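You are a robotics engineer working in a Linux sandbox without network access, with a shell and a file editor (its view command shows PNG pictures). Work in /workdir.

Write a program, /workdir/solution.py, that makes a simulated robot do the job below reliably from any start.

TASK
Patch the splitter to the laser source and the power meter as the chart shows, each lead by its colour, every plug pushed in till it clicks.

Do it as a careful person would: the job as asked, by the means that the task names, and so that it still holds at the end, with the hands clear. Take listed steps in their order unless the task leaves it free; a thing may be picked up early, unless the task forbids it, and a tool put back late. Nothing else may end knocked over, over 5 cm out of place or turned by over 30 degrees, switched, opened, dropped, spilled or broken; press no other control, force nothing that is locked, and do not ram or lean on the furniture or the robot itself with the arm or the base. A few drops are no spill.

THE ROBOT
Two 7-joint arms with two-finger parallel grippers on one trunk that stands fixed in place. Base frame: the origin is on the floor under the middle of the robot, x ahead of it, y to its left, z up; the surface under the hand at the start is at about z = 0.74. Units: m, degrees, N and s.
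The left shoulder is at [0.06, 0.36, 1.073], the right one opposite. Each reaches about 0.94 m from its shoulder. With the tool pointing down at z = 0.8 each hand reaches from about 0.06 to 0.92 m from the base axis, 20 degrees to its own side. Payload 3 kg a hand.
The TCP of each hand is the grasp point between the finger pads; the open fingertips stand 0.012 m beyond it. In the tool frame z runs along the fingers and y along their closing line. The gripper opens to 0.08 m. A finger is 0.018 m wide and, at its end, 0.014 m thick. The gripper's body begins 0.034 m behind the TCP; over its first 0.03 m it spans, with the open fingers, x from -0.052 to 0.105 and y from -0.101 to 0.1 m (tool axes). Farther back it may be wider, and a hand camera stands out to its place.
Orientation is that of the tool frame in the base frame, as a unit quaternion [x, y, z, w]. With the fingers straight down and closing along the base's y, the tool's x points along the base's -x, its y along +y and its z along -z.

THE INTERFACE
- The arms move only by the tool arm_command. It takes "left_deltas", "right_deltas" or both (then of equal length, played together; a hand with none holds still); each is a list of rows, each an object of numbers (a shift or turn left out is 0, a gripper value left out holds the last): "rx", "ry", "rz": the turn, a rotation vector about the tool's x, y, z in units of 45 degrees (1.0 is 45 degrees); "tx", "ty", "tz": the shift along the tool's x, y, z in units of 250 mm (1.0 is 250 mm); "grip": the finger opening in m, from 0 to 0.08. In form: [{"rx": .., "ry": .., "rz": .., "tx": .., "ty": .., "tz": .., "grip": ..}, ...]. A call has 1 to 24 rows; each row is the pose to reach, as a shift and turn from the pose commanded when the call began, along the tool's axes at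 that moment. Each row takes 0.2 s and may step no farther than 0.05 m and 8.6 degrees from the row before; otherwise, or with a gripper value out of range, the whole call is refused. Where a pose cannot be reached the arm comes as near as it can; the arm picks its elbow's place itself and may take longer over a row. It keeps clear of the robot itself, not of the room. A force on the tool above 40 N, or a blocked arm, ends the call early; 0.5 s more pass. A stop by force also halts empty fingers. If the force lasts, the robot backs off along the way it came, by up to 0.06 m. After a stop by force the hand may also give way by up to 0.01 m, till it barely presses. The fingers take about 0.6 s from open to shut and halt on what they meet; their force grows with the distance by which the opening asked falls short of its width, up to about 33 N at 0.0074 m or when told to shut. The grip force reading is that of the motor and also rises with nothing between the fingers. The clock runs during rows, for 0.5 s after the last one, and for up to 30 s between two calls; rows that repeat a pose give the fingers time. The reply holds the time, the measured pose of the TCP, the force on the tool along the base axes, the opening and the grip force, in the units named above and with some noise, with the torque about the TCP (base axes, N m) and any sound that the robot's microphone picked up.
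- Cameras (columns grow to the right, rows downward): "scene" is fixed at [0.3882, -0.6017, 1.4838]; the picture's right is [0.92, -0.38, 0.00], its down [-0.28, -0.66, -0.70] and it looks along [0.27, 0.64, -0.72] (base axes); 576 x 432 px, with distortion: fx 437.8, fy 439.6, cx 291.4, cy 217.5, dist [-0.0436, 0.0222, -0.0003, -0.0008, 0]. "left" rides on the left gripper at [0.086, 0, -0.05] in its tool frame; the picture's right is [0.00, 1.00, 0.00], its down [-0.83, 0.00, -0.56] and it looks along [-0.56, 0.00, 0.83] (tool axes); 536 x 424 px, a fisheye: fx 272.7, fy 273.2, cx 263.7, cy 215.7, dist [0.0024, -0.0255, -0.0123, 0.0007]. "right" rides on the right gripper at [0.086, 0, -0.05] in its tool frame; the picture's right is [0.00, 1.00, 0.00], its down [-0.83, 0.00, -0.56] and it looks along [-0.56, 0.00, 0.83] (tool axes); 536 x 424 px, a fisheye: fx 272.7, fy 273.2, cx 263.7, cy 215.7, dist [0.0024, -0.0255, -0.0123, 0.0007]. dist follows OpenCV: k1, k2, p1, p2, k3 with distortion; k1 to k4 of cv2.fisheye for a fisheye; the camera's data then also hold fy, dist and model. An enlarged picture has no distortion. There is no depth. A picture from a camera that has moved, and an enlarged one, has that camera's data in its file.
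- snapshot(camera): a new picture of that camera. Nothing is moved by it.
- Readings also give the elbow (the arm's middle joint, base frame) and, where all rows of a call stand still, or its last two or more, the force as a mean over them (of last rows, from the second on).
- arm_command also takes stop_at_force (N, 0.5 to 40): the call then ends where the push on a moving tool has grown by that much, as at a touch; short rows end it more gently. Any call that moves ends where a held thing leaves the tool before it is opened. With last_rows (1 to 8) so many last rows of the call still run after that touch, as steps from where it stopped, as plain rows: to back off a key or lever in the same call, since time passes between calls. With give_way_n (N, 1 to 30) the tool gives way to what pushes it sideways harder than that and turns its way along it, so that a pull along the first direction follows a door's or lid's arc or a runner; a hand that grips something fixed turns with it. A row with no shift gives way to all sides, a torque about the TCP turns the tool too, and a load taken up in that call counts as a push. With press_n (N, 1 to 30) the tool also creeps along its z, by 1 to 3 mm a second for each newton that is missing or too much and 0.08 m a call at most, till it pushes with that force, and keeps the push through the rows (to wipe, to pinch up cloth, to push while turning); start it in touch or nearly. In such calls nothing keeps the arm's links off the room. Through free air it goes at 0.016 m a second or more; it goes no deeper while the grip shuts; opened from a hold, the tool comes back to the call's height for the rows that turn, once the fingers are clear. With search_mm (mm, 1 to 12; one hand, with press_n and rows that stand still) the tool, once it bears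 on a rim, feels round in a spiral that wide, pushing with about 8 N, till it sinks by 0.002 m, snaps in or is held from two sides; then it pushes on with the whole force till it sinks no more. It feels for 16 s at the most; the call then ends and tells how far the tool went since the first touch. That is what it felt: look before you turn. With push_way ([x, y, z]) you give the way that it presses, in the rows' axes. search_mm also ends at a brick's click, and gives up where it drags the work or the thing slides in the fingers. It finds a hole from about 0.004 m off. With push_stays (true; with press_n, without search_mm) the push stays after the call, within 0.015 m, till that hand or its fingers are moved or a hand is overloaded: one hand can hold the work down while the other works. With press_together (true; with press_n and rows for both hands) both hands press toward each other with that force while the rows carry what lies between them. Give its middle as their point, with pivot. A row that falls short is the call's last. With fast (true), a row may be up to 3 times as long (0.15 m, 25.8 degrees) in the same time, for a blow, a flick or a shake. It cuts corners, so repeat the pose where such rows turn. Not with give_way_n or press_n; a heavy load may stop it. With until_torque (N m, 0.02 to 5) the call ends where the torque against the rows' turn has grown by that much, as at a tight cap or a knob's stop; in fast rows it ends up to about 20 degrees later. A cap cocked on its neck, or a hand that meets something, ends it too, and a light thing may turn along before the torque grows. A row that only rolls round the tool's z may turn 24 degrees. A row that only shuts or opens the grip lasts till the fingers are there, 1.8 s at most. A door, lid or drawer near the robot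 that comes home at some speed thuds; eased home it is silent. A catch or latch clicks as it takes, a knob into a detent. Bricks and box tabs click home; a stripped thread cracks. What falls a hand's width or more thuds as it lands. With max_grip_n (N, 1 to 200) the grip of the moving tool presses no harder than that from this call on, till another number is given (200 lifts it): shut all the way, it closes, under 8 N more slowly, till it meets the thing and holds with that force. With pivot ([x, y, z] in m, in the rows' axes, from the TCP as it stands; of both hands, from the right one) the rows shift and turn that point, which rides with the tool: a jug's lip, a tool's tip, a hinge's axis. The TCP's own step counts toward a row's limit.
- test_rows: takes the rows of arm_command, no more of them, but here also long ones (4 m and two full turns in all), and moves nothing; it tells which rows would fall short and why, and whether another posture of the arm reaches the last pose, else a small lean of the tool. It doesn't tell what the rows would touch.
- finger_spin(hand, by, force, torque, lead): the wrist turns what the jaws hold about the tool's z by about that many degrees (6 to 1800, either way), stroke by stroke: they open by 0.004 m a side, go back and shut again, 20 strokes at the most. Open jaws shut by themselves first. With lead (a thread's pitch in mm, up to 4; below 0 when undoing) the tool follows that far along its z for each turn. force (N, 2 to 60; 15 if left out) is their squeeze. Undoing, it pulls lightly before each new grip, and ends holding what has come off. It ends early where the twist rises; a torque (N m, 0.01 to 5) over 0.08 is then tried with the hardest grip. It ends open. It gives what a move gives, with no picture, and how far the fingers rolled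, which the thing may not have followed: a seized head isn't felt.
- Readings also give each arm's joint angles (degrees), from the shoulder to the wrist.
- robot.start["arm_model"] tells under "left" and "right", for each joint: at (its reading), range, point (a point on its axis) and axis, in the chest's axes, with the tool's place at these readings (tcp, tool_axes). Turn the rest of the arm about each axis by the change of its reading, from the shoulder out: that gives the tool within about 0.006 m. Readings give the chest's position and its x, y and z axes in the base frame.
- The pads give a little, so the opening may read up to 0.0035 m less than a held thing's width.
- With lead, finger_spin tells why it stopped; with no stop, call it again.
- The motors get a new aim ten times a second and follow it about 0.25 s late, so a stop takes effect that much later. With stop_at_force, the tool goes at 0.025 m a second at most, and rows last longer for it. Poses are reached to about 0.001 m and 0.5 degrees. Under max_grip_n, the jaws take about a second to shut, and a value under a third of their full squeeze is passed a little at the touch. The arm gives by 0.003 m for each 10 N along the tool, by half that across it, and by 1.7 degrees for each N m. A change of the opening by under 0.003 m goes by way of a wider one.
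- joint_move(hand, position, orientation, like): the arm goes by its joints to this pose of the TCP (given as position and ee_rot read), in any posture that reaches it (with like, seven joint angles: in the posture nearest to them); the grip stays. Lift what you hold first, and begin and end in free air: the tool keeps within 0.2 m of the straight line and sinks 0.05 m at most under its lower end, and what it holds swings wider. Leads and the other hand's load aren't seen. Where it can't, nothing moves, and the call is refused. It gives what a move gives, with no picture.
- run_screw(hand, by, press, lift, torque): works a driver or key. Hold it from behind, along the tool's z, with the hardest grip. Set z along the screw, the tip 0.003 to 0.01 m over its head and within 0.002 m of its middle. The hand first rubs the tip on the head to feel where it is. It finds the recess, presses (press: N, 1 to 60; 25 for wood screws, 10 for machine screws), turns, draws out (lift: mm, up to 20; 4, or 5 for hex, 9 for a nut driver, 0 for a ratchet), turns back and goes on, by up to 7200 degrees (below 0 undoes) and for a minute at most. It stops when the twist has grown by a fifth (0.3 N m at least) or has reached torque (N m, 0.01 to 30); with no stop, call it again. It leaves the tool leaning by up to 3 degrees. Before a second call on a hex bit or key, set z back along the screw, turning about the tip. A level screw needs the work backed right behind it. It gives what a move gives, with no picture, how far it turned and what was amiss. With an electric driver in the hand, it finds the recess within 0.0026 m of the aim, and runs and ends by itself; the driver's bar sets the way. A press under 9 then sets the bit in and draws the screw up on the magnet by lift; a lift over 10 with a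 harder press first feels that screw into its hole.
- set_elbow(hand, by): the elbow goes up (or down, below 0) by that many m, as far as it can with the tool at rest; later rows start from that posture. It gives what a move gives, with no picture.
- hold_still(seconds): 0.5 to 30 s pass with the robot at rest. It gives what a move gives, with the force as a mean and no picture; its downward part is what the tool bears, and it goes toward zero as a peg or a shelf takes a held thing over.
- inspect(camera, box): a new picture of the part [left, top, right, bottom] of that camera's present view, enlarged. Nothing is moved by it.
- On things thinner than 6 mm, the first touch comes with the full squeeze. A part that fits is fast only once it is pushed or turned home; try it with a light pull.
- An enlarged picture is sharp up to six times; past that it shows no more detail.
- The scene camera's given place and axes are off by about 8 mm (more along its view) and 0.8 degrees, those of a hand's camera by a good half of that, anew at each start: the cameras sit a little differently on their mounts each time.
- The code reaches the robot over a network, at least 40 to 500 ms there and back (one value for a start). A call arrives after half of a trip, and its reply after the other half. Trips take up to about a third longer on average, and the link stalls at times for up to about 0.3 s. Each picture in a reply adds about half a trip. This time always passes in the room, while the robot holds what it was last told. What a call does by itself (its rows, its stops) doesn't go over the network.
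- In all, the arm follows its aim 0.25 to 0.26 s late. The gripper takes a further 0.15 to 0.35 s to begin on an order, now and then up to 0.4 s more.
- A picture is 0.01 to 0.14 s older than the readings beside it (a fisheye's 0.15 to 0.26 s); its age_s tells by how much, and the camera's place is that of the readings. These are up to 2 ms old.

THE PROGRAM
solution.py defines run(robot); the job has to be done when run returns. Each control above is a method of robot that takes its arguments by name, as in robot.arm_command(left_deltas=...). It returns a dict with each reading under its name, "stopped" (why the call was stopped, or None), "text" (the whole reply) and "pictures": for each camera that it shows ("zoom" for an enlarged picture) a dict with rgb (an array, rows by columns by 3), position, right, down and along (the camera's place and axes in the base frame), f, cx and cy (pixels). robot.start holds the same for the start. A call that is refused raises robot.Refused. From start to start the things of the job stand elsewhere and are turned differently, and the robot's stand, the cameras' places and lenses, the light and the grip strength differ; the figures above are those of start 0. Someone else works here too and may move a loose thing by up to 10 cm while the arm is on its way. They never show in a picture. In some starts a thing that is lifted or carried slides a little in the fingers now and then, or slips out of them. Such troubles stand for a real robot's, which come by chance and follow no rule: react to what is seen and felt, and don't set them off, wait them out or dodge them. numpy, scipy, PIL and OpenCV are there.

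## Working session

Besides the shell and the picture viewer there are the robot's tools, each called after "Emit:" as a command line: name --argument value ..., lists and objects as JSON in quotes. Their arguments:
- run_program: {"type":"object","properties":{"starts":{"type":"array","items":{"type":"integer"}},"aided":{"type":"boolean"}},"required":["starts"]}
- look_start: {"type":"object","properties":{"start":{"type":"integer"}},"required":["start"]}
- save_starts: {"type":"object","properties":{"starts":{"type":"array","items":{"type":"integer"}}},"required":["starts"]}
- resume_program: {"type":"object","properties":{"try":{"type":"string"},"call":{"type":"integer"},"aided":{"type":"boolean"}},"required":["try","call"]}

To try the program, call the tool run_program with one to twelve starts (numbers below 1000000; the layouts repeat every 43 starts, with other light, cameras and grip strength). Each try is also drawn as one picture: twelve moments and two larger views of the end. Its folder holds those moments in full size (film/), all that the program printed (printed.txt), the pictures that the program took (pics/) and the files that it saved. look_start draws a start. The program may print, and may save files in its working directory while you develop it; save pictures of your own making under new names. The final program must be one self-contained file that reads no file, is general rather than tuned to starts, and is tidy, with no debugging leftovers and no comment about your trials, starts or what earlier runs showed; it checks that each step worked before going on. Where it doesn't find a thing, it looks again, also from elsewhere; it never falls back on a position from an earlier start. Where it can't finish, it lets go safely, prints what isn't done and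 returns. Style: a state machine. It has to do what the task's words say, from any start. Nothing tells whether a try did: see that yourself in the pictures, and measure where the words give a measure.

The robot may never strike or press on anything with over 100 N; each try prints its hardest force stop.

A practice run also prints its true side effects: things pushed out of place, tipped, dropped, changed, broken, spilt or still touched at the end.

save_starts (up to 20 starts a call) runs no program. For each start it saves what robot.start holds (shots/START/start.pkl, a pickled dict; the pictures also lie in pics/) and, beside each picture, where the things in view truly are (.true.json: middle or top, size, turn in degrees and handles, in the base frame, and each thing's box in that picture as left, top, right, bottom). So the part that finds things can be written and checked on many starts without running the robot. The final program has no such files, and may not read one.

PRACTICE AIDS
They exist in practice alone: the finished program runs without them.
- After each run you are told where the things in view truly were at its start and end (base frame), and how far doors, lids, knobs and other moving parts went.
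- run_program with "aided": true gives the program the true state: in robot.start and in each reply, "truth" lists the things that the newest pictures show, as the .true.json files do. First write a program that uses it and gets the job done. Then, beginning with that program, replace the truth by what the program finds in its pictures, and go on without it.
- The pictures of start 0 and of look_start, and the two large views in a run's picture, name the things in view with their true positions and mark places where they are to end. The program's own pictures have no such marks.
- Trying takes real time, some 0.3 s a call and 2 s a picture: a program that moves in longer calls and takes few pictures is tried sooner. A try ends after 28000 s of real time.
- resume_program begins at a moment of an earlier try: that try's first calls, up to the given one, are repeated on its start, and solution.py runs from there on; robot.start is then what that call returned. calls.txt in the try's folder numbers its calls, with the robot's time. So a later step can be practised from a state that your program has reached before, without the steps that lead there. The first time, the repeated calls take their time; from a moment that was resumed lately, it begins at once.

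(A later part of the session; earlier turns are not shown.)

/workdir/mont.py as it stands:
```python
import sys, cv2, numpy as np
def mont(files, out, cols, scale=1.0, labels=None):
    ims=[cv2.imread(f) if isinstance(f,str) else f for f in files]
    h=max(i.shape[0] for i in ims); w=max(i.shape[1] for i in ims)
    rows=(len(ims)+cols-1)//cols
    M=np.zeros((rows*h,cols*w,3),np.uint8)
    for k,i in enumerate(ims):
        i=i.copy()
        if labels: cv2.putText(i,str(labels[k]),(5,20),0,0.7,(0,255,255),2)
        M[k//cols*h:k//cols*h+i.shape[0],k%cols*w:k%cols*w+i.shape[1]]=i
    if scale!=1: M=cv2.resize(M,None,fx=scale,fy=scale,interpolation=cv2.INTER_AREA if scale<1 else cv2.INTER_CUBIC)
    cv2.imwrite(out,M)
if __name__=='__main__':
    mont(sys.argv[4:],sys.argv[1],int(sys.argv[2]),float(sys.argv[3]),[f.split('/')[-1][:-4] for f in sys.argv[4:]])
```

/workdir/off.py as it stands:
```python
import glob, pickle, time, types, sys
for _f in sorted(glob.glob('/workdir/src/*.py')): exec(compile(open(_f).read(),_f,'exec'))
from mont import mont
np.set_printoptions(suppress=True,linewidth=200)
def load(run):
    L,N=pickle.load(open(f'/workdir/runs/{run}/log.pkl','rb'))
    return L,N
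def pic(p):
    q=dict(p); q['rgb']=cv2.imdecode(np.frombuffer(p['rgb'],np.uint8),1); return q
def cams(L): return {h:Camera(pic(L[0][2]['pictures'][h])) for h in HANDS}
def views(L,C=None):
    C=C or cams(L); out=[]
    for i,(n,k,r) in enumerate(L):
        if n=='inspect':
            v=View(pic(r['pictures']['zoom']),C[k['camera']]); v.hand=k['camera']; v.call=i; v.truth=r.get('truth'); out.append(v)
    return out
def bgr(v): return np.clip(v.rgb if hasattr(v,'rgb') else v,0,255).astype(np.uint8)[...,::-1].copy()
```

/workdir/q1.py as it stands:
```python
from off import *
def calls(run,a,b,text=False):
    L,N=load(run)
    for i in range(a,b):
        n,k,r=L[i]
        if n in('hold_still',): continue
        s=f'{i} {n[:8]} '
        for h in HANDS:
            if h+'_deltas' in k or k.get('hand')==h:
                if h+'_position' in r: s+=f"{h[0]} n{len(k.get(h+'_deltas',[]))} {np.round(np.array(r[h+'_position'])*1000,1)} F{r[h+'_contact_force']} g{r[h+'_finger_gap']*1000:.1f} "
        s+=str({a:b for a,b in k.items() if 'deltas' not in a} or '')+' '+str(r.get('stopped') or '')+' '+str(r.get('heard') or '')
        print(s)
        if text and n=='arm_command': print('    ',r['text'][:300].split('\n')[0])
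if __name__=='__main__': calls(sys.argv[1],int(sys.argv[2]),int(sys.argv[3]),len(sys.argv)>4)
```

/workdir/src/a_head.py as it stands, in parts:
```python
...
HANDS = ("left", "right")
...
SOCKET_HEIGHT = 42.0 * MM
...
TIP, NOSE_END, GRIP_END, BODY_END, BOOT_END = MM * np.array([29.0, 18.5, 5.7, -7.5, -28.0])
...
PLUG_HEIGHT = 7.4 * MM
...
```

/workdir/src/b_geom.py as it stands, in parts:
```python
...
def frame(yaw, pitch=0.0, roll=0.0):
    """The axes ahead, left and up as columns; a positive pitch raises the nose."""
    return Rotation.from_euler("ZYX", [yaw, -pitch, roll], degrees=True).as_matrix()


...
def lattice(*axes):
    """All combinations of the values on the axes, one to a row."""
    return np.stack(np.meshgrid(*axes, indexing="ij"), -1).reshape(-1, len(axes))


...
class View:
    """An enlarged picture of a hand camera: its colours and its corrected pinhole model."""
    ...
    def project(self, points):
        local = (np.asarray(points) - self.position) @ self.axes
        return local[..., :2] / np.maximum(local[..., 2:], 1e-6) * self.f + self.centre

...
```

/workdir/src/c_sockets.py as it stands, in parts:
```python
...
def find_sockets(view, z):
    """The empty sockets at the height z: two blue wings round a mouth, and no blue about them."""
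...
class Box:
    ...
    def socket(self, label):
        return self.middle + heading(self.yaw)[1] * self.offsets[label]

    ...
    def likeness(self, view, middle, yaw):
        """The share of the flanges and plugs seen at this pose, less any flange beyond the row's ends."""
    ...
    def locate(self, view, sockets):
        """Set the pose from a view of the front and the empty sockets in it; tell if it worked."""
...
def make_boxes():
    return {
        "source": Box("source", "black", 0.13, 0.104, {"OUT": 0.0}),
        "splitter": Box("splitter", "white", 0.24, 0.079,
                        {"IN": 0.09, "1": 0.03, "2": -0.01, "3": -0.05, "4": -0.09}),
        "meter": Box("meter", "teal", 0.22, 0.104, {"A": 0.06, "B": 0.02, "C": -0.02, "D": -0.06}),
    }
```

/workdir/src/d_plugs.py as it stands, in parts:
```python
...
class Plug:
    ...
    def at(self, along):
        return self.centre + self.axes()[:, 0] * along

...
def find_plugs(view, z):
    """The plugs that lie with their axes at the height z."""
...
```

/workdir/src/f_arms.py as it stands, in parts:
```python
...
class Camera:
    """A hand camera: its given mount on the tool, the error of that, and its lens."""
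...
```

```bash
cd /workdir && cat > q3.py <<'E'
from off import *
for run in sys.argv[1:]:
    L,N=load(run); cur=[]; 
    def flush():
        if cur: 
            a=np.array(cur); print('     n',len(a),'err(al,left,up)',a.mean(0).round(1),'sd',a.std(0).round(1))
        cur.clear()
    for n in N:
        if n['kind']=='task':
            flush(); t=n; r=L[n['call']-1][2]
            i=max(i for i in range(n['call']) if L[i][0]=='inspect'); T=[x for x in L[i][2]['truth'] if x['name']==n['plug']['colour']+' plug']
            p=n['plug']; x=min(T,key=lambda x:np.linalg.norm(x['centre']-p['centre']))
            F=frame(p['yaw']); tcp=np.array(r[n['hand']+'_position'])
            print(run,n['call'],n['hand'],p['colour'],n['label'],'seen-true',((p['centre']-x['centre'])@F*1000).round(1),'tcp-grip',((tcp-n['grip']['point'])@F*1000).round(1),'s',round(n['grip']['along']*1000))
        if n['kind']=='held':
            p=n['plug']; T=[x for x in L[n['call']][2]['truth'] if x['name']==p['colour']+' plug']
            x=min(T,key=lambda x:np.linalg.norm(x['centre']-p['centre']))
            cur.append([*((p['centre']-x['centre'])@frame(p['yaw'])*1000),p['pitch'],x['tilt']-90])
        if n['kind']=='push': flush(); print('     push',n['next'])
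    flush()
    last={}
    for i,(n,k,r) in enumerate(L):
        for t in r.get('truth') or []:
            if 'size' in t and t['size'][0]>0.1:
                v=(t['centre'],t['yaw'])
                if last.get(t['name'])!=v: print(i,t['name'],v); last[t['name']]=v
    s=[n for n in N if n['kind']=='state'][-1]; print({h:(np.round(c[0]*1000,1),round(c[1],4)) for h,c in s['cams'].items()})
E
python q3.py 014_start4 014_start1 | grep -v '^     push' | awk 'BEGIN{k=0} /^     n/{k++; if(k<=2) print; next} {k=0; print}'
```

```text
014_start4 52 right red D seen-true [-0.8  0.4  5.3] tcp-grip [ 0.7 -1.1  6.2] s -3
     n 4 err(al,left,up) [-0.4  1.4  2.1  0.1  0. ] sd [0.3 0.4 0.2 0.4 0. ]
014_start4 150 right red 4 seen-true [0.1 0.5 5.3] tcp-grip [-1.5  0.2  6.4] s -3
     n 4 err(al,left,up) [-1.7  0.9  2.2  0.   0.8] sd [0.3 0.3 0.2 0.4 0.4]
     n 3 err(al,left,up) [-2.1  1.3  2.5  0.2  0.7] sd [0.3 0.3 0.3 0.3 0.5]
014_start4 209 right orange B seen-true [-0.8  0.9  5.3] tcp-grip [ 2.2 -0.7  6.4] s -3
     n 4 err(al,left,up) [ 1.5  1.2  1.5 -0.   0. ] sd [0.4 0.2 0.1 0.1 0. ]
014_start4 254 left orange 2 seen-true [-1.5  1.5  4.9] tcp-grip [-0.3  0.1  6.8] s -7
     n 8 err(al,left,up) [-2.5  0.3  1.9  0.   0.2] sd [0.3 0.4 0.3 0.5 0.4]
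014_start4 311 right blue 1 seen-true [-0.3  0.4  5.3] tcp-grip [ 2.9 -0.2  6.2] s -3
     n 4 err(al,left,up) [ 2.2  1.1  1.3 -0.   0. ] sd [0.3 0.3 0.3 0.2 0. ]
014_start4 411 left yellow IN seen-true [-2.2  0.3  4.9] tcp-grip [1.5 0.9 5.7] s -3
     n 4 err(al,left,up) [-1.1  0.3  1.9  0.   0.8] sd [0.4 0.3 0.3 0.2 0.4]
     n 3 err(al,left,up) [-2.1  0.   2.   0.1  1. ] sd [0.1 0.4 0.2 0.2 0. ]
014_start4 492 left yellow OUT seen-true [-1.4  0.3  4.9] tcp-grip [-0.2  0.4  6.7] s -3
     n 5 err(al,left,up) [-2.3  0.6  2.  -0.   0.4] sd [0.2 0.2 0.3 0.6 0.5]
014_start4 539 right green 3 seen-true [-0.8  0.5  5.3] tcp-grip [ 0.5 -0.6  6.4] s -7
     n 1 err(al,left,up) [-1.7  1.4  2.3 -0.2  0. ] sd [0. 0. 0. 0. 0.]
014_start4 573 left green 3 seen-true [-1.6  0.3  4.9] tcp-grip [-0.1  0.4  5.6] s -3
     n 1 err(al,left,up) [-2.2  0.5  2.3 -2.  -1. ] sd [0. 0. 0. 0. 0.]
014_start4 627 left green 3 seen-true [-2.   0.3  3.9] tcp-grip [ 3.  -0.4  6.6] s -3
     n 1 err(al,left,up) [ 1.2  0.1  1.2 -2.5 -2. ] sd [0. 0. 0. 0. 0.]
014_start4 661 right green 3 seen-true [-0.9  0.7  4.3] tcp-grip [ 0.9 -1.1  5.3] s -3
     n 1 err(al,left,up) [-0.1  1.1  1.6 -2.2 -2. ] sd [0. 0. 0. 0. 0.]
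014_start4 695 right green C seen-true [ 0.2 -0.2  3.3] tcp-grip [-3.3  0.5  5.4] s -3
     n 5 err(al,left,up) [-3.3  1.1  2.3 -0.9 -1. ] sd [0.4 0.3 0.1 2.  2. ]
014_start4 742 right green 3 seen-true [-0.7 -0.2  5.3] tcp-grip [ 1.5 -0.7  7.1] s -68
0 power meter ([0.85, -0.257, 0.792], -85.0)
1 laser source ([0.843, 0.2, 0.792], -93.0)
5 test splitter ([0.862, -0.005, 0.779], -90.0)
90 power meter ([0.851, -0.257, 0.792], -86.0)
108 power meter ([0.852, -0.256, 0.792], -86.0)
126 power meter ([0.853, -0.256, 0.792], -87.0)
351 laser source ([0.849, 0.2, 0.792], -90.0)
387 laser source ([0.852, 0.199, 0.792], -88.0)
{'left': (array([-3.1, -3.4,  0. ,  3.9,  2.6, -4.4]), np.float64(0.7835)), 'right': (array([ 4.9,  0. ,  6.8, -3.7,  0.8, -3.9]), np.float64(0.7839))}
014_start1 52 right blue A seen-true [-2.3  0.2  4.8] tcp-grip [1.2 0.7 7. ] s -3
     n 4 err(al,left,up) [-0.8 -0.7  1.4 -0.1  0. ] sd [0.3 0.4 0.3 0.  0. ]
014_start1 115 right red D seen-true [-1.3 -0.3  4.8] tcp-grip [ 0.3 -0.4  6.8] s -3
     n 4 err(al,left,up) [-1.3 -0.8  1.3 -0.1  0.5] sd [0.3 0.5 0.3 0.4 0.5]
014_start1 196 left yellow IN seen-true [-1.1 -0.7  4.7] tcp-grip [ 0.8 -1.1  6.7] s -3
     n 5 err(al,left,up) [-0.9 -0.8  1.6 -0.2  0.8] sd [0.4 0.2 0.3 0.3 0.4]
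     n 3 err(al,left,up) [-1.4 -1.   2.1  0.1  1. ] sd [0.2 0.1 0.4 0.2 0. ]
014_start1 289 right red 4 seen-true [-1.8  0.6  4.8] tcp-grip [-0.1 -0.5  6.8] s -3
     n 5 err(al,left,up) [-2.4 -0.4  1.8  0.   0.8] sd [0.4 0.4 0.1 0.4 0.4]
014_start1 340 left blue 1 seen-true [-0.4 -1.8  4.7] tcp-grip [-0.2 -0.6  6.9] s -7
014_start1 370 right blue 1 seen-true [-0.9  0.   4.8] tcp-grip [0.3 0.2 6.9] s -3
     n 8 err(al,left,up) [-1.1 -1.   1.5 -0.1  0.9] sd [0.2 0.1 0.2 0.2 0.3]
     n 7 err(al,left,up) [-1.5 -0.8  1.6  0.2  1. ] sd [0.6 0.1 0.3 0.1 0. ]
014_start1 553 left yellow OUT seen-true [-1.8 -0.8  4.7] tcp-grip [ 1.4 -0.1  6.9] s -3
     n 8 err(al,left,up) [-1.  -0.9  1.8  0.1  1.1] sd [0.4 0.4 0.5 0.3 0.3]
     n 3 err(al,left,up) [-2.2 -0.8  1.8  0.   1. ] sd [0.  0.2 0.2 0.3 0. ]
014_start1 622 right green 3 seen-true [-2.6 -0.1  4.8] tcp-grip [ 0.7 -0.2  6. ] s -3
     n 5 err(al,left,up) [-2.  -0.4  1.2  0.5  1. ] sd [0.2 0.3 0.2 1.  1.1]
014_start1 689 right green C seen-true [-1.2 -1.3  4.8] tcp-grip [0.4 0.4 6.7] s -7
     n 4 err(al,left,up) [-1.5 -0.8  1.1  0.   0.2] sd [0.2 0.1 0.4 0.6 0.4]
014_start1 757 left orange 2 seen-true [-0.8 -2.3  4.7] tcp-grip [ 0.7 -0.6  6.9] s -3
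0 laser source ([0.841, 0.215, 0.792], -80.0)
5 power meter ([0.858, -0.277, 0.792], -92.0)
154 laser source ([0.843, 0.214, 0.792], -78.0)
172 laser source ([0.844, 0.213, 0.792], -77.0)
200 test splitter ([0.862, -0.005, 0.779], -90.0)
{'left': (array([  1.7,  -1.4, -11.3,  -2.8,  -9.8,  -2.9]), np.float64(0.7833)), 'right': (array([-0.9, -0.7, -1.2,  0.8,  1.7, 14.2]), np.float64(0.7834))}
```

```bash
cd /workdir && cat > q4.py <<'E'
from off import *
for run in sys.argv[1:]:
    L,N=load(run)
    for k,n in enumerate(N):
        if n['kind']=='task': t=n
        if n['kind']=='held': h=n
        if n['kind']=='state' and n['name']=='push':
            i=n['call']+1; hand=t['hand']; r=L[i][2]; b=[b for b in make_boxes().values() if t['label'] in b.offsets][0]; b.middle,b.yaw,_=n['boxes'][b.name]; S=b.socket(t['label']); F=frame(b.yaw)
            if abs(h['miss'][1])>0.005: continue
            p0=np.array(L[h['call']-1][2][hand+'_position']); p1=np.array(r[hand+'_position'])
            x=min([x for x in r['truth'] if x['name']==t['plug']['colour']+' plug'],key=lambda x:np.linalg.norm(x['centre']-S))
            print(run[4:],i,hand[0],t['label'],'aim',(h['miss']*1000).round(1),'after',((h['miss']+(p1-p0)@F)*1000).round(1),'F',(r[hand+'_contact_force']@F).round(1),'stop' if r['stopped'] else '    ','S',(S*1000).round(1),f'{b.yaw:.1f} dy {h["dyaw"]:.1f}',x['centre'],x['yaw'],x['tilt'])
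E
python q4.py 014_start4 014_start1
```

```text
start4 69 r D aim [-5.7 -0.3  0.4] after [5.2 0.7 0.1] F [-3.4 -1.3 -1.4]      S [ 787.8 -321.8  784.1] 5.0 dy 0.3 [0.765, -0.325, 0.782] -84.0 90
start4 167 r 4 aim [-4.8  0.4 -0.1] after [ 0.2 -0.4 -0.8] F [-0.2 -0.2  1.6] stop S [794.3 -93.6 784.1] 0.3 dy 0.0 [0.768, -0.095, 0.781] -89.0 92
start4 179 r 4 aim [-4.  -0.2  0.2] after [ 4.6 -0.1 -0. ] F [ 0.   1.1 -0.1] stop S [794.2 -93.7 784.2] 0.3 dy -0.1 [0.771, -0.095, 0.782] -89.0 90
start4 226 r B aim [-5.8  0.1  0.4] after [ 4.9 -0.  -0.3] F [-1.9  1.3 -0.1]      S [ 784.7 -238.8  784. ] 3.3 dy -0.2 [0.76, -0.241, 0.782] -86.0 89
start4 283 l 2 aim [-3.7  0.1  0.1] after [5.2 0.3 0.4] F [ 0.5 -0.  -0.9] stop S [793.4 -14.5 783.5] 0.2 dy 0.1 [0.772, -0.015, 0.782] -90.0 90
start4 328 r 1 aim [-4.7 -0.3  0.5] after [ 5.7  0.1 -0.7] F [-2.3 -1.9 -3.3]      S [793.9  26.  784.2] 0.3 dy -0.0 [0.769, 0.025, 0.782] -89.0 90
start4 428 l IN aim [-5.1  0.6  0.4] after [ 1.7 -0.  -0.4] F [-0.9  1.4  2.6] stop S [793.4  85.6 783.5] -0.1 dy 0.1 [0.768, 0.085, 0.781] -90.0 91
start4 440 l IN aim [-5.5  0.3 -0.6] after [-0.1  0.3 -1.7] F [-0.1 -0.  -0.4] stop S [793.4  85.5 783.6] -0.1 dy 0.2 [0.767, 0.085, 0.78] -90.0 92
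start4 452 l IN aim [-5.3 -0.1 -1. ] after [ 0.4 -0.1 -0.3] F [-1.   1.   1.9] stop S [793.4  85.6 783.5] -0.1 dy -0.1 [0.768, 0.085, 0.781] -90.0 92
start4 464 l IN aim [-5.  -0.1  1.4] after [4.5 0.2 0.9] F [ 0.6 -0.9 -0.8] stop S [793.3  85.6 783.5] -0.1 dy -0.1 [0.772, 0.086, 0.782] -91.0 91
start4 512 l OUT aim [-3.6 -0.  -0.5] after [ 4.6  0.2 -0.4] F [ 0.5 -0.5 -1.5] stop S [783.1 197.2 783.8] -0.3 dy 0.3 [0.762, 0.197, 0.782] -90.0 90
start4 715 r C aim [-4.2 -0.3  0.5] after [ 3.2 -0.6 -0.1] F [-1.  -0.4  0.2] stop S [ 786.7 -278.6  784. ] 4.1 dy -0.4 [0.765, -0.282, 0.782] -85.0 90
start1 69 r A aim [-5.6 -0.2 -0.1] after [ 5.5  0.4 -0.5] F [-2.4  1.2 -2.4]      S [ 790.6 -215.2  783.6] -2.2 dy 0.2 [0.768, -0.213, 0.782] -93.0 90
start1 132 r D aim [-4.2 -0.  -0.6] after [ 4.6  0.2 -0.8] F [-3.5 -0.7  0.4]      S [ 786.4 -335.2  783.7] -2.2 dy 0.2 [0.764, -0.333, 0.782] -93.0 90
start1 216 l IN aim [-4.4 -0.3  0.4] after [0.3 0.2 0. ] F [0.1 0.  0.2] stop S [794.7  84.5 783.2] -0.1 dy -0.2 [0.767, 0.085, 0.781] -90.0 91
start1 228 l IN aim [-5.2  0.3  0.2] after [-0.4 -0.1  0.1] F [ 0.3 -1.  -0.6] stop S [794.9  84.5 783.4] -0.1 dy -0.3 [0.767, 0.085, 0.781] -90.0 91
start1 246 l IN aim [-3.  -0.2 -1.3] after [-1.7 -0.8 -1.4] F [-1.1 -0.1  0.3] stop S [794.9  84.4 783.3] -0.1 dy 0.1 [0.767, 0.084, 0.78] -90.0 91
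start1 261 l IN aim [-4.3 -0.5  1.1] after [ 3.2 -0.   0.1] F [-0.4  0.4  0.7] stop S [794.9  84.6 783.5] -0.1 dy 0.1 [0.772, 0.085, 0.782] -90.0 91
start1 309 r 4 aim [-4.2  0.3  0.4] after [5.  0.1 0.1] F [-1.5 -0.7 -0.7] stop S [793.1 -95.3 783.6] -0.1 dy 0.0 [0.772, -0.094, 0.782] -90.0 90
start1 582 l OUT aim [-3.2  0.3  0. ] after [-0.2  0.3  0. ] F [ 0.5 -0.9 -0.2] stop S [778.5 197.3 783.3] 11.3 dy 0.1 [0.751, 0.193, 0.782] -78.0 91
start1 594 l OUT aim [-5.2 -0.2  0.2] after [ 4.  -0.2  0.1] F [-0.3  0.5 -0.9] stop S [778.6 197.4 783.4] 11.1 dy 0.1 [0.756, 0.194, 0.781] -78.0 91
start1 642 r 3 aim [-4.3 -0.4 -0.2] after [ 5.2 -0.4 -0.2] F [-3.8  0.1 -0.1]      S [793.1 -55.  783.5] 0.0 dy -0.5 [0.771, -0.054, 0.782] -91.0 90
start1 706 r C aim [-4.2  0.5  0.5] after [5.7 0.4 0.5] F [-3.2 -1.2  1. ]      S [ 787.9 -295.2  783.7] -0.4 dy 0.4 [0.766, -0.294, 0.783] -91.0 88
```

```bash
cd /workdir && cat >> off.py <<'E'
def state_at(run,call):
    L,N=load(run); C=cams(L); s=[n for n in N if n['kind']=='state' and n['call']<=call][-1]; B=make_boxes()
    for n,(m,y,p) in s['boxes'].items(): b=B[n]; b.middle,b.yaw,b.plugged=m,y,dict(p)
    for h,(e,z) in s['cams'].items(): C[h].error,C[h].socket_z=e,z
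    return L,N,C,B
def view(L,C,i):
    n,k,r=L[i]; v=View(pic(r['pictures']['zoom']),C[k['camera']]); v.hand=k['camera']; v.call=i; v.truth=r.get('truth'); return v
def looks(L,a,b): return [i for i in range(a,min(b+1,len(L))) if L[i][0]=='inspect']
E
cat mont.py; python - <<'E'
from off import *
ims=[]
for c in (546,580):
    L,N,C,B=state_at('014_start4',c-1)
    for i in looks(L,c-2,c):
        v=view(L,C,i); b=B['splitter']; S=find_sockets(v,v.camera.socket_z)
        print(i,v.size,[(s.centre.round(3),s.face) for s in S],b.socket('3').round(3),b.likeness(v,b.middle,b.yaw),b.plugged)
        ims.append(bgr(v))
mont(ims,'tmp/a.png',2,1)
E
```

```text
import sys, cv2, numpy as np
def mont(files, out, cols, scale=1.0, labels=None):
    ims=[cv2.imread(f) if isinstance(f,str) else f for f in files]
    h=max(i.shape[0] for i in ims); w=max(i.shape[1] for i in ims)
    rows=(len(ims)+cols-1)//cols
    M=np.zeros((rows*h,cols*w,3),np.uint8)
    for k,i in enumerate(ims):
        i=i.copy()
        if labels: cv2.putText(i,str(labels[k]),(5,20),0,0.7,(0,255,255),2)
        M[k//cols*h:k//cols*h+i.shape[0],k%cols*w:k%cols*w+i.shape[1]]=i
    if scale!=1: M=cv2.resize(M,None,fx=scale,fy=scale,interpolation=cv2.INTER_AREA if scale<1 else cv2.INTER_CUBIC)
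    cv2.imwrite(out,M)
if __name__=='__main__':
    mont(sys.argv[4:],sys.argv[1],int(sys.argv[2]),float(sys.argv[3]),[f.split('/')[-1][:-4] for f in sys.argv[4:]])
545 [536 536] [(array([0.804, 0.091, 0.784]), 'white')] [ 0.794 -0.054  0.783] 0.8517720995470881 {'4': 'red', '2': 'orange', '1': 'blue', 'IN': 'yellow'}
546 [536 536] [(array([ 0.784, -0.2  ,  0.784]), 'teal'), (array([0.789, 0.202, 0.784]), 'black')] [ 0.794 -0.054  0.783] 0.8540224228054285 {'4': 'red', '2': 'orange', '1': 'blue', 'IN': 'yellow'}
579 [536 536] [(array([ 0.797, -0.013,  0.783]), 'white'), (array([0.787, 0.022, 0.783]), 'white'), (array([0.803, 0.091, 0.783]), 'white')] [ 0.796 -0.055  0.784] 0.9455632150173188 {'4': 'red', '2': 'orange', '1': 'blue', 'IN': 'yellow'}
580 [536 536] [(array([ 0.782, -0.199,  0.783]), 'teal'), (array([ 0.785, -0.093,  0.783]), 'white'), (array([ 0.8  , -0.096,  0.783]), 'white'), (array([ 0.801, -0.013,  0.783]), 'white')] [ 0.796 -0.055  0.784] 0.8991368174552917 {'4': 'red', '2': 'orange', '1': 'blue', 'IN': 'yellow'}
```

View /workdir/tmp/a.png

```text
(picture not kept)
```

```bash
cd /workdir && python - <<'E'
from off import *
ims=[];lab=[]
for run,c in (('014_start4',606),('014_start1',668),('014_start1',736),('014_start1',340)):
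    L,N,C,B=state_at(run,c-1)
    i=looks(L,c-12,c)[-1]; v=view(L,C,i); im=bgr(v)
    P=find_plugs(v,v.camera.socket_z-SOCKET_HEIGHT+PLUG_HEIGHT)
    j=max(k for k in range(c-4,c+1) if L[k][0]=='arm_command' and L[k][1][v.hand+'_deltas'][0].get('grip')==0.0); r=L[j][2]
    tcp=np.array(r[v.hand+'_position']); ax=Rotation.from_quat(r[v.hand+'_ee_rot']).as_matrix()
    for p in P: cv2.line(im,*[tuple(v.project(p.at(s)).astype(int)) for s in (TIP,BOOT_END)],(255,255,255),1)
    q=tcp.copy(); q[2]=0.744; cv2.line(im,*[tuple(v.project(q+ax[:,1]*s).astype(int)) for s in (-0.009,0.009)],(0,255,255),2)
    print(run,c,v.hand,tcp,'tilt',np.degrees(np.arccos(-ax[2,2])).round(),'gap',r[v.hand+'_finger_gap'],[(p.colour,p.centre.round(3),round(p.yaw)) for p in P],[ (L[k][2][v.hand+'_position'][2],bool(L[k][2]['stopped'])) for k in range(j-3,j)])
    ims.append(im)
ims.append(bgr(view(L,C,343)))
mont(ims,'tmp/a.png',3,0.8)
E
```

```text
014_start4 606 right [ 0.7126 -0.2581  0.7608] tilt 20.0 gap 0.0 [('blue', array([ 0.72 , -0.263,  0.749]), -31)] [(0.7712, False), (0.7581, True), (0.7585, False)]
014_start1 668 right [ 0.6905 -0.3586  0.7578] tilt 20.0 gap 0.0019 [('green', array([ 0.697, -0.379,  0.749]), -70)] [(0.7696, False), (0.7545, True), (0.7545, False)]
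014_start1 736 right [ 0.7098 -0.2117  0.7535] tilt 0.0 gap 0.0 [('blue', array([ 0.788, -0.214,  0.749]), -1)] [(0.77, False), (0.7524, True), (0.7535, False)]
014_start1 340 left [ 0.6334 -0.1445  0.7556] tilt 20.0 gap 0.0082 [('blue', array([ 0.64 , -0.142,  0.749]), 17)] [(0.771, False), (0.7547, True), (0.7557, False)]
```

View /workdir/tmp/a.png

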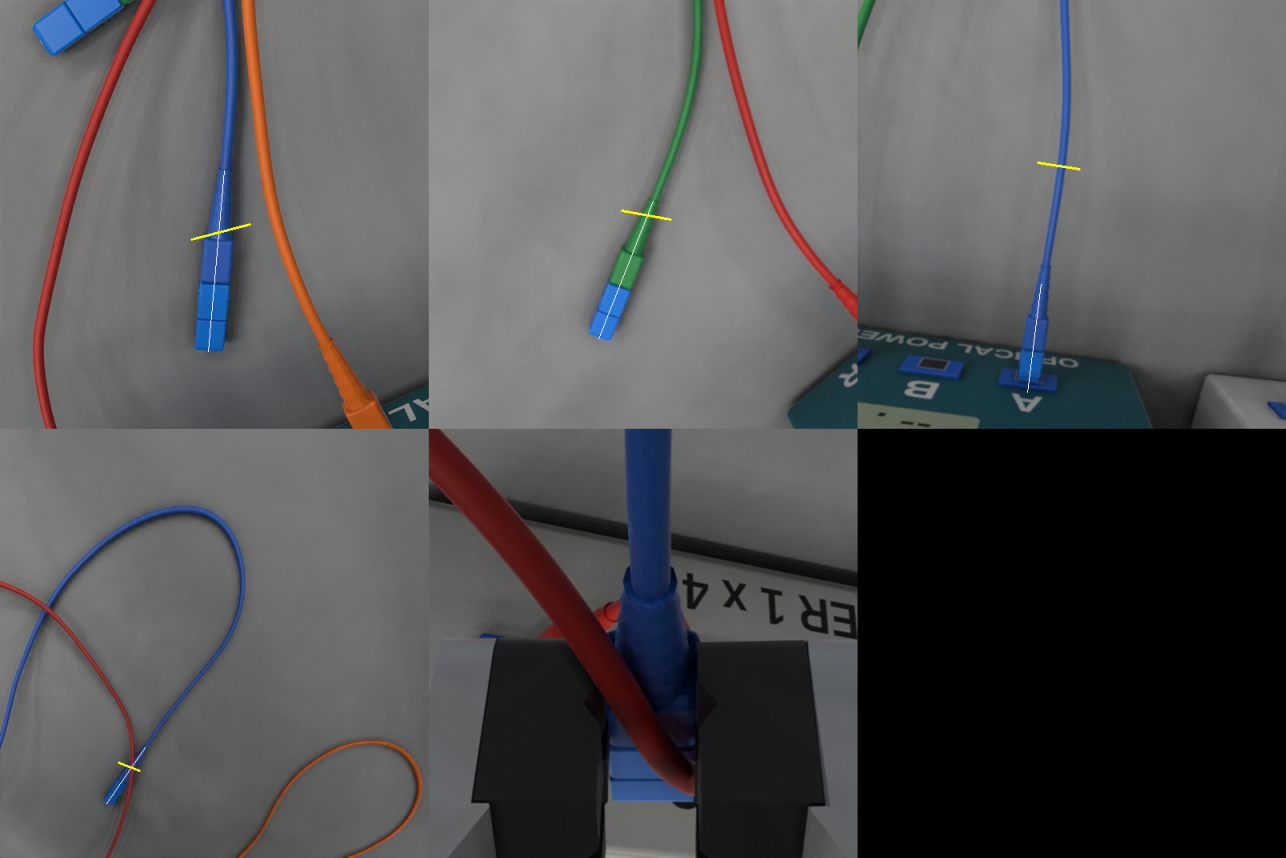

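```bash
cd /workdir && python q1.py 014_start1 665 669; python q1.py 014_start4 603 607; cat > q5.py <<'E'
from off import *
import json
def pinhole(p,target,f=900,size=(1400,500)):
    pos=np.array(p['position']); A=np.array([p['right'],p['down'],p['along']]).T
    z=target-pos; z/=np.linalg.norm(z); x=np.array([0,1.,0]); x-=z*(x@z); x/=np.linalg.norm(x); y=np.cross(z,x); B=np.array([x,y,z]).T
    u,v=np.meshgrid(np.arange(size[0])-size[0]/2,np.arange(size[1])-size[1]/2); d=np.stack([u/f,v/f,np.ones_like(u)],-1)@B.T@A
    K=np.array([[p['f'],0,p['cx']],[0,p['fy'],p['cy']],[0,0,1]])
    if len(p['dist'])==4:
        r=np.hypot(d[...,0],d[...,1]); a=np.arctan2(r,d[...,2]); b=a*np.polyval([*p['dist'][::-1],1.0],a**2); m=d[...,:2]*(b/np.maximum(r,1e-9))[...,None]*[p['f'],p['fy']]+[p['cx'],p['cy']]
    else: m=cv2.projectPoints(d.reshape(-1,3),np.zeros(3),np.zeros(3),K,np.array(p['dist']))[0].reshape(*u.shape,2)
    return dict(rgb=cv2.remap(p['rgb'],m.astype(np.float32),None,cv2.INTER_CUBIC),position=pos,right=x,down=y,along=z,f=f,cx=size[0]/2,cy=size[1]/2)
def ortho(p,z,res=0.001):
    xs=np.arange(0.95,0.72,-res); ys=np.arange(0.42,-0.45,-res); P=lattice(xs,ys,[z]); pos=np.array(p['position']); A=np.array([p['right'],p['down'],p['along']]).T
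    K=np.array([[p['f'],0,p['cx']],[0,p['fy'],p['cy']],[0,0,1]])
    m=cv2.projectPoints((P-pos)@A,np.zeros(3),np.zeros(3),K,np.array(p['dist']))[0].reshape(len(xs),len(ys),2)
    return cv2.remap(p['rgb'],m.astype(np.float32),None,cv2.INTER_CUBIC)
if __name__=='__main__':
  for s in range(40):
    d=pickle.load(open(f'shots/{s}/start.pkl','rb')); line=f'{s:2d} '
    for h in HANDS:
        p=d['pictures'][h]; C=Camera(p); v=View(pinhole(p,np.array([0.78,p['position'][1]*0.7,0.782]),600,(1300,400)),C); S=find_sockets(v,0.782); B=make_boxes()
        for b in B.values(): b.locate(v,S)
        B={k:b for k,b in B.items() if b.middle is not None}
        line+=h[0]+': '+' '.join(f"{k[:2]} {b.middle[0]*1000:.0f},{b.middle[1]*1000:.0f}/{b.yaw:+.0f}" for k,b in B.items())+'  '
    print(line)
E
python q5.py
```

```text
665 arm_comm r n11 [ 686.7 -353.4  769.6] F[-0.5, 0.1, 0.0] g21.3 {'stop_at_force': 8}  
666 arm_comm r n12 [ 690.7 -359.1  754.5] F[-0.4, 0.5, 1.1] g21.3 {'stop_at_force': 3} stopped in row 11 (right hand): the force on the tool changed by as much as was asked; the commanded pose now lies on the row's line, as far along as the tool got 
667 arm_comm r n2 [ 690.7 -359.1  754.5] F[-0.2, 0.1, 0.3] g21.3   
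668 arm_comm r n1 [ 690.5 -358.6  757.8] F[-1.8, -0.2, 6.2] g1.9   
603 arm_comm r n12 [ 707.4 -257.4  771.2] F[0.0, 0.2, 1.0] g25.1 {'stop_at_force': 8}  
604 arm_comm r n12 [ 713.5 -257.4  758.1] F[-0.4, -1.2, 3.5] g25.1 {'stop_at_force': 3} stopped in row 9 (right hand): the force on the tool changed by as much as was asked; the commanded pose now lies on the row's line, as far along as the tool got 
605 arm_comm r n2 [ 712.9 -258.5  758.5] F[0.2, 0.2, 2.4] g25.1   
606 arm_comm r n1 [ 712.6 -258.1  760.8] F[-2.4, 2.2, 6.4] g0.0   
 0 l: so 780,302/+0 sp 780,92/+2  r: sp 777,106/+1 me 769,-155/-2  
 1 l: sp 795,-2/+0  r: me 791,-273/-1  
 2 l: so 764,146/+0 sp 789,-52/+0  r: me 783,-331/-1  
 3 l: so 783,216/+0 sp 752,8/+2  r: sp 763,12/+2 me 768,-264/-3  
 4 l:   r: sp 799,-6/-1 me 786,-268/+4  
 5 l: so 773,215/+0 sp 771,-10/-4  r: me 787,-265/+1  
 6 l: so 785,148/+0 sp 762,-62/+1  r: sp 763,-58/+1 me 790,-312/-3  
 7 l: so 780,151/+0 sp 783,-48/-1  r: me 777,-320/-1  
 8 l: so 785,317/+0 sp 775,95/+3  r: sp 771,87/+2 me 768,-159/-4  
 9 l: sp 788,-7/-0  r: me 791,-285/-3  
10 l: so 779,205/+0 sp 793,-7/+0  r: sp 795,-5/-2 me 766,-248/-10  
11 l: so 772,199/+0 sp 777,-8/-4  r: sp 770,-16/-4 me 765,-277/+4  
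12 l: so 778,158/+0  r: me 794,-317/-0  
13 l: so 787,304/+0  r: me 789,-170/-0  
14 l: so 778,257/+0 sp 788,45/+4  r: sp 785,37/+2 me 789,-221/-1  
15 l: sp 802,-67/+1  r: me 783,-322/+1  
16 l: so 782,196/+0 sp 794,-16/-2  r: sp 788,-21/-4 me 775,-276/-5  
17 l: so 786,133/+0 sp 772,-69/+1  r: me 769,-321/+2  
18 l: so 796,305/+0 sp 795,91/+0  r: sp 801,94/+0 me 781,-177/+5  
19 l: so 780,151/+0 sp 798,-63/+1  r: sp 798,-50/-1 me 783,-327/+2  
20 l:   r: sp 792,93/-0 me 780,-175/-7  
21 l: so 771,204/+0  r: sp 800,6/+0 me 777,-261/-1  
22 l: so 799,308/+0 sp 779,105/-5  r: me 792,-166/+0  
23 l: so 778,318/+0 sp 802,99/+1  r: sp 797,102/+0 me 782,-169/-7  
24 l: sp 774,45/-2  r: me 779,-226/-4  
25 l: sp 794,-9/+0  r: sp 798,-6/+0 me 793,-260/+0  
26 l: so 770,263/+0  r: sp 792,50/+3 me 802,-226/+0  
27 l: so 776,305/+0 sp 792,88/+1  r: sp 782,85/+0 me 763,-169/-3  
28 l: so 772,313/+0 sp 782,104/+3  r: sp 782,104/+1 me 776,-166/+5  
29 l: so 779,204/+0 sp 795,-2/-0  r: sp 802,-9/+0 me 790,-263/-1  
30 l: so 773,213/+0 sp 767,-13/-2  r: sp 760,-10/-2 me 789,-268/-0  
31 l: so 775,138/+0 sp 789,-65/-6 me 774,-326/-3  r: me 774,-323/-3  
32 l: so 777,204/+0 sp 785,-19/+2  r: sp 780,-19/+2 me 759,-273/-3  
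33 l: so 798,325/+0 sp 801,97/-2  r: me 780,-168/+3  
34 l: so 786,206/+0 sp 799,-8/+1  r: me 780,-269/+4  
35 l: so 793,305/+0 sp 777,92/+4  r: sp 776,86/+4 me 781,-173/+6  
36 l: so 761,200/+0 sp 785,-9/-1  r: me 796,-269/+0  
37 l: so 807,260/+0 sp 809,39/+1  r: me 789,-227/+2  
38 l: so 798,310/+0 sp 784,92/-5  r: sp 785,96/-5 me 764,-166/+2  
39 l: so 769,201/+0 sp 786,-13/+2  r: me 775,-254/-2  
```

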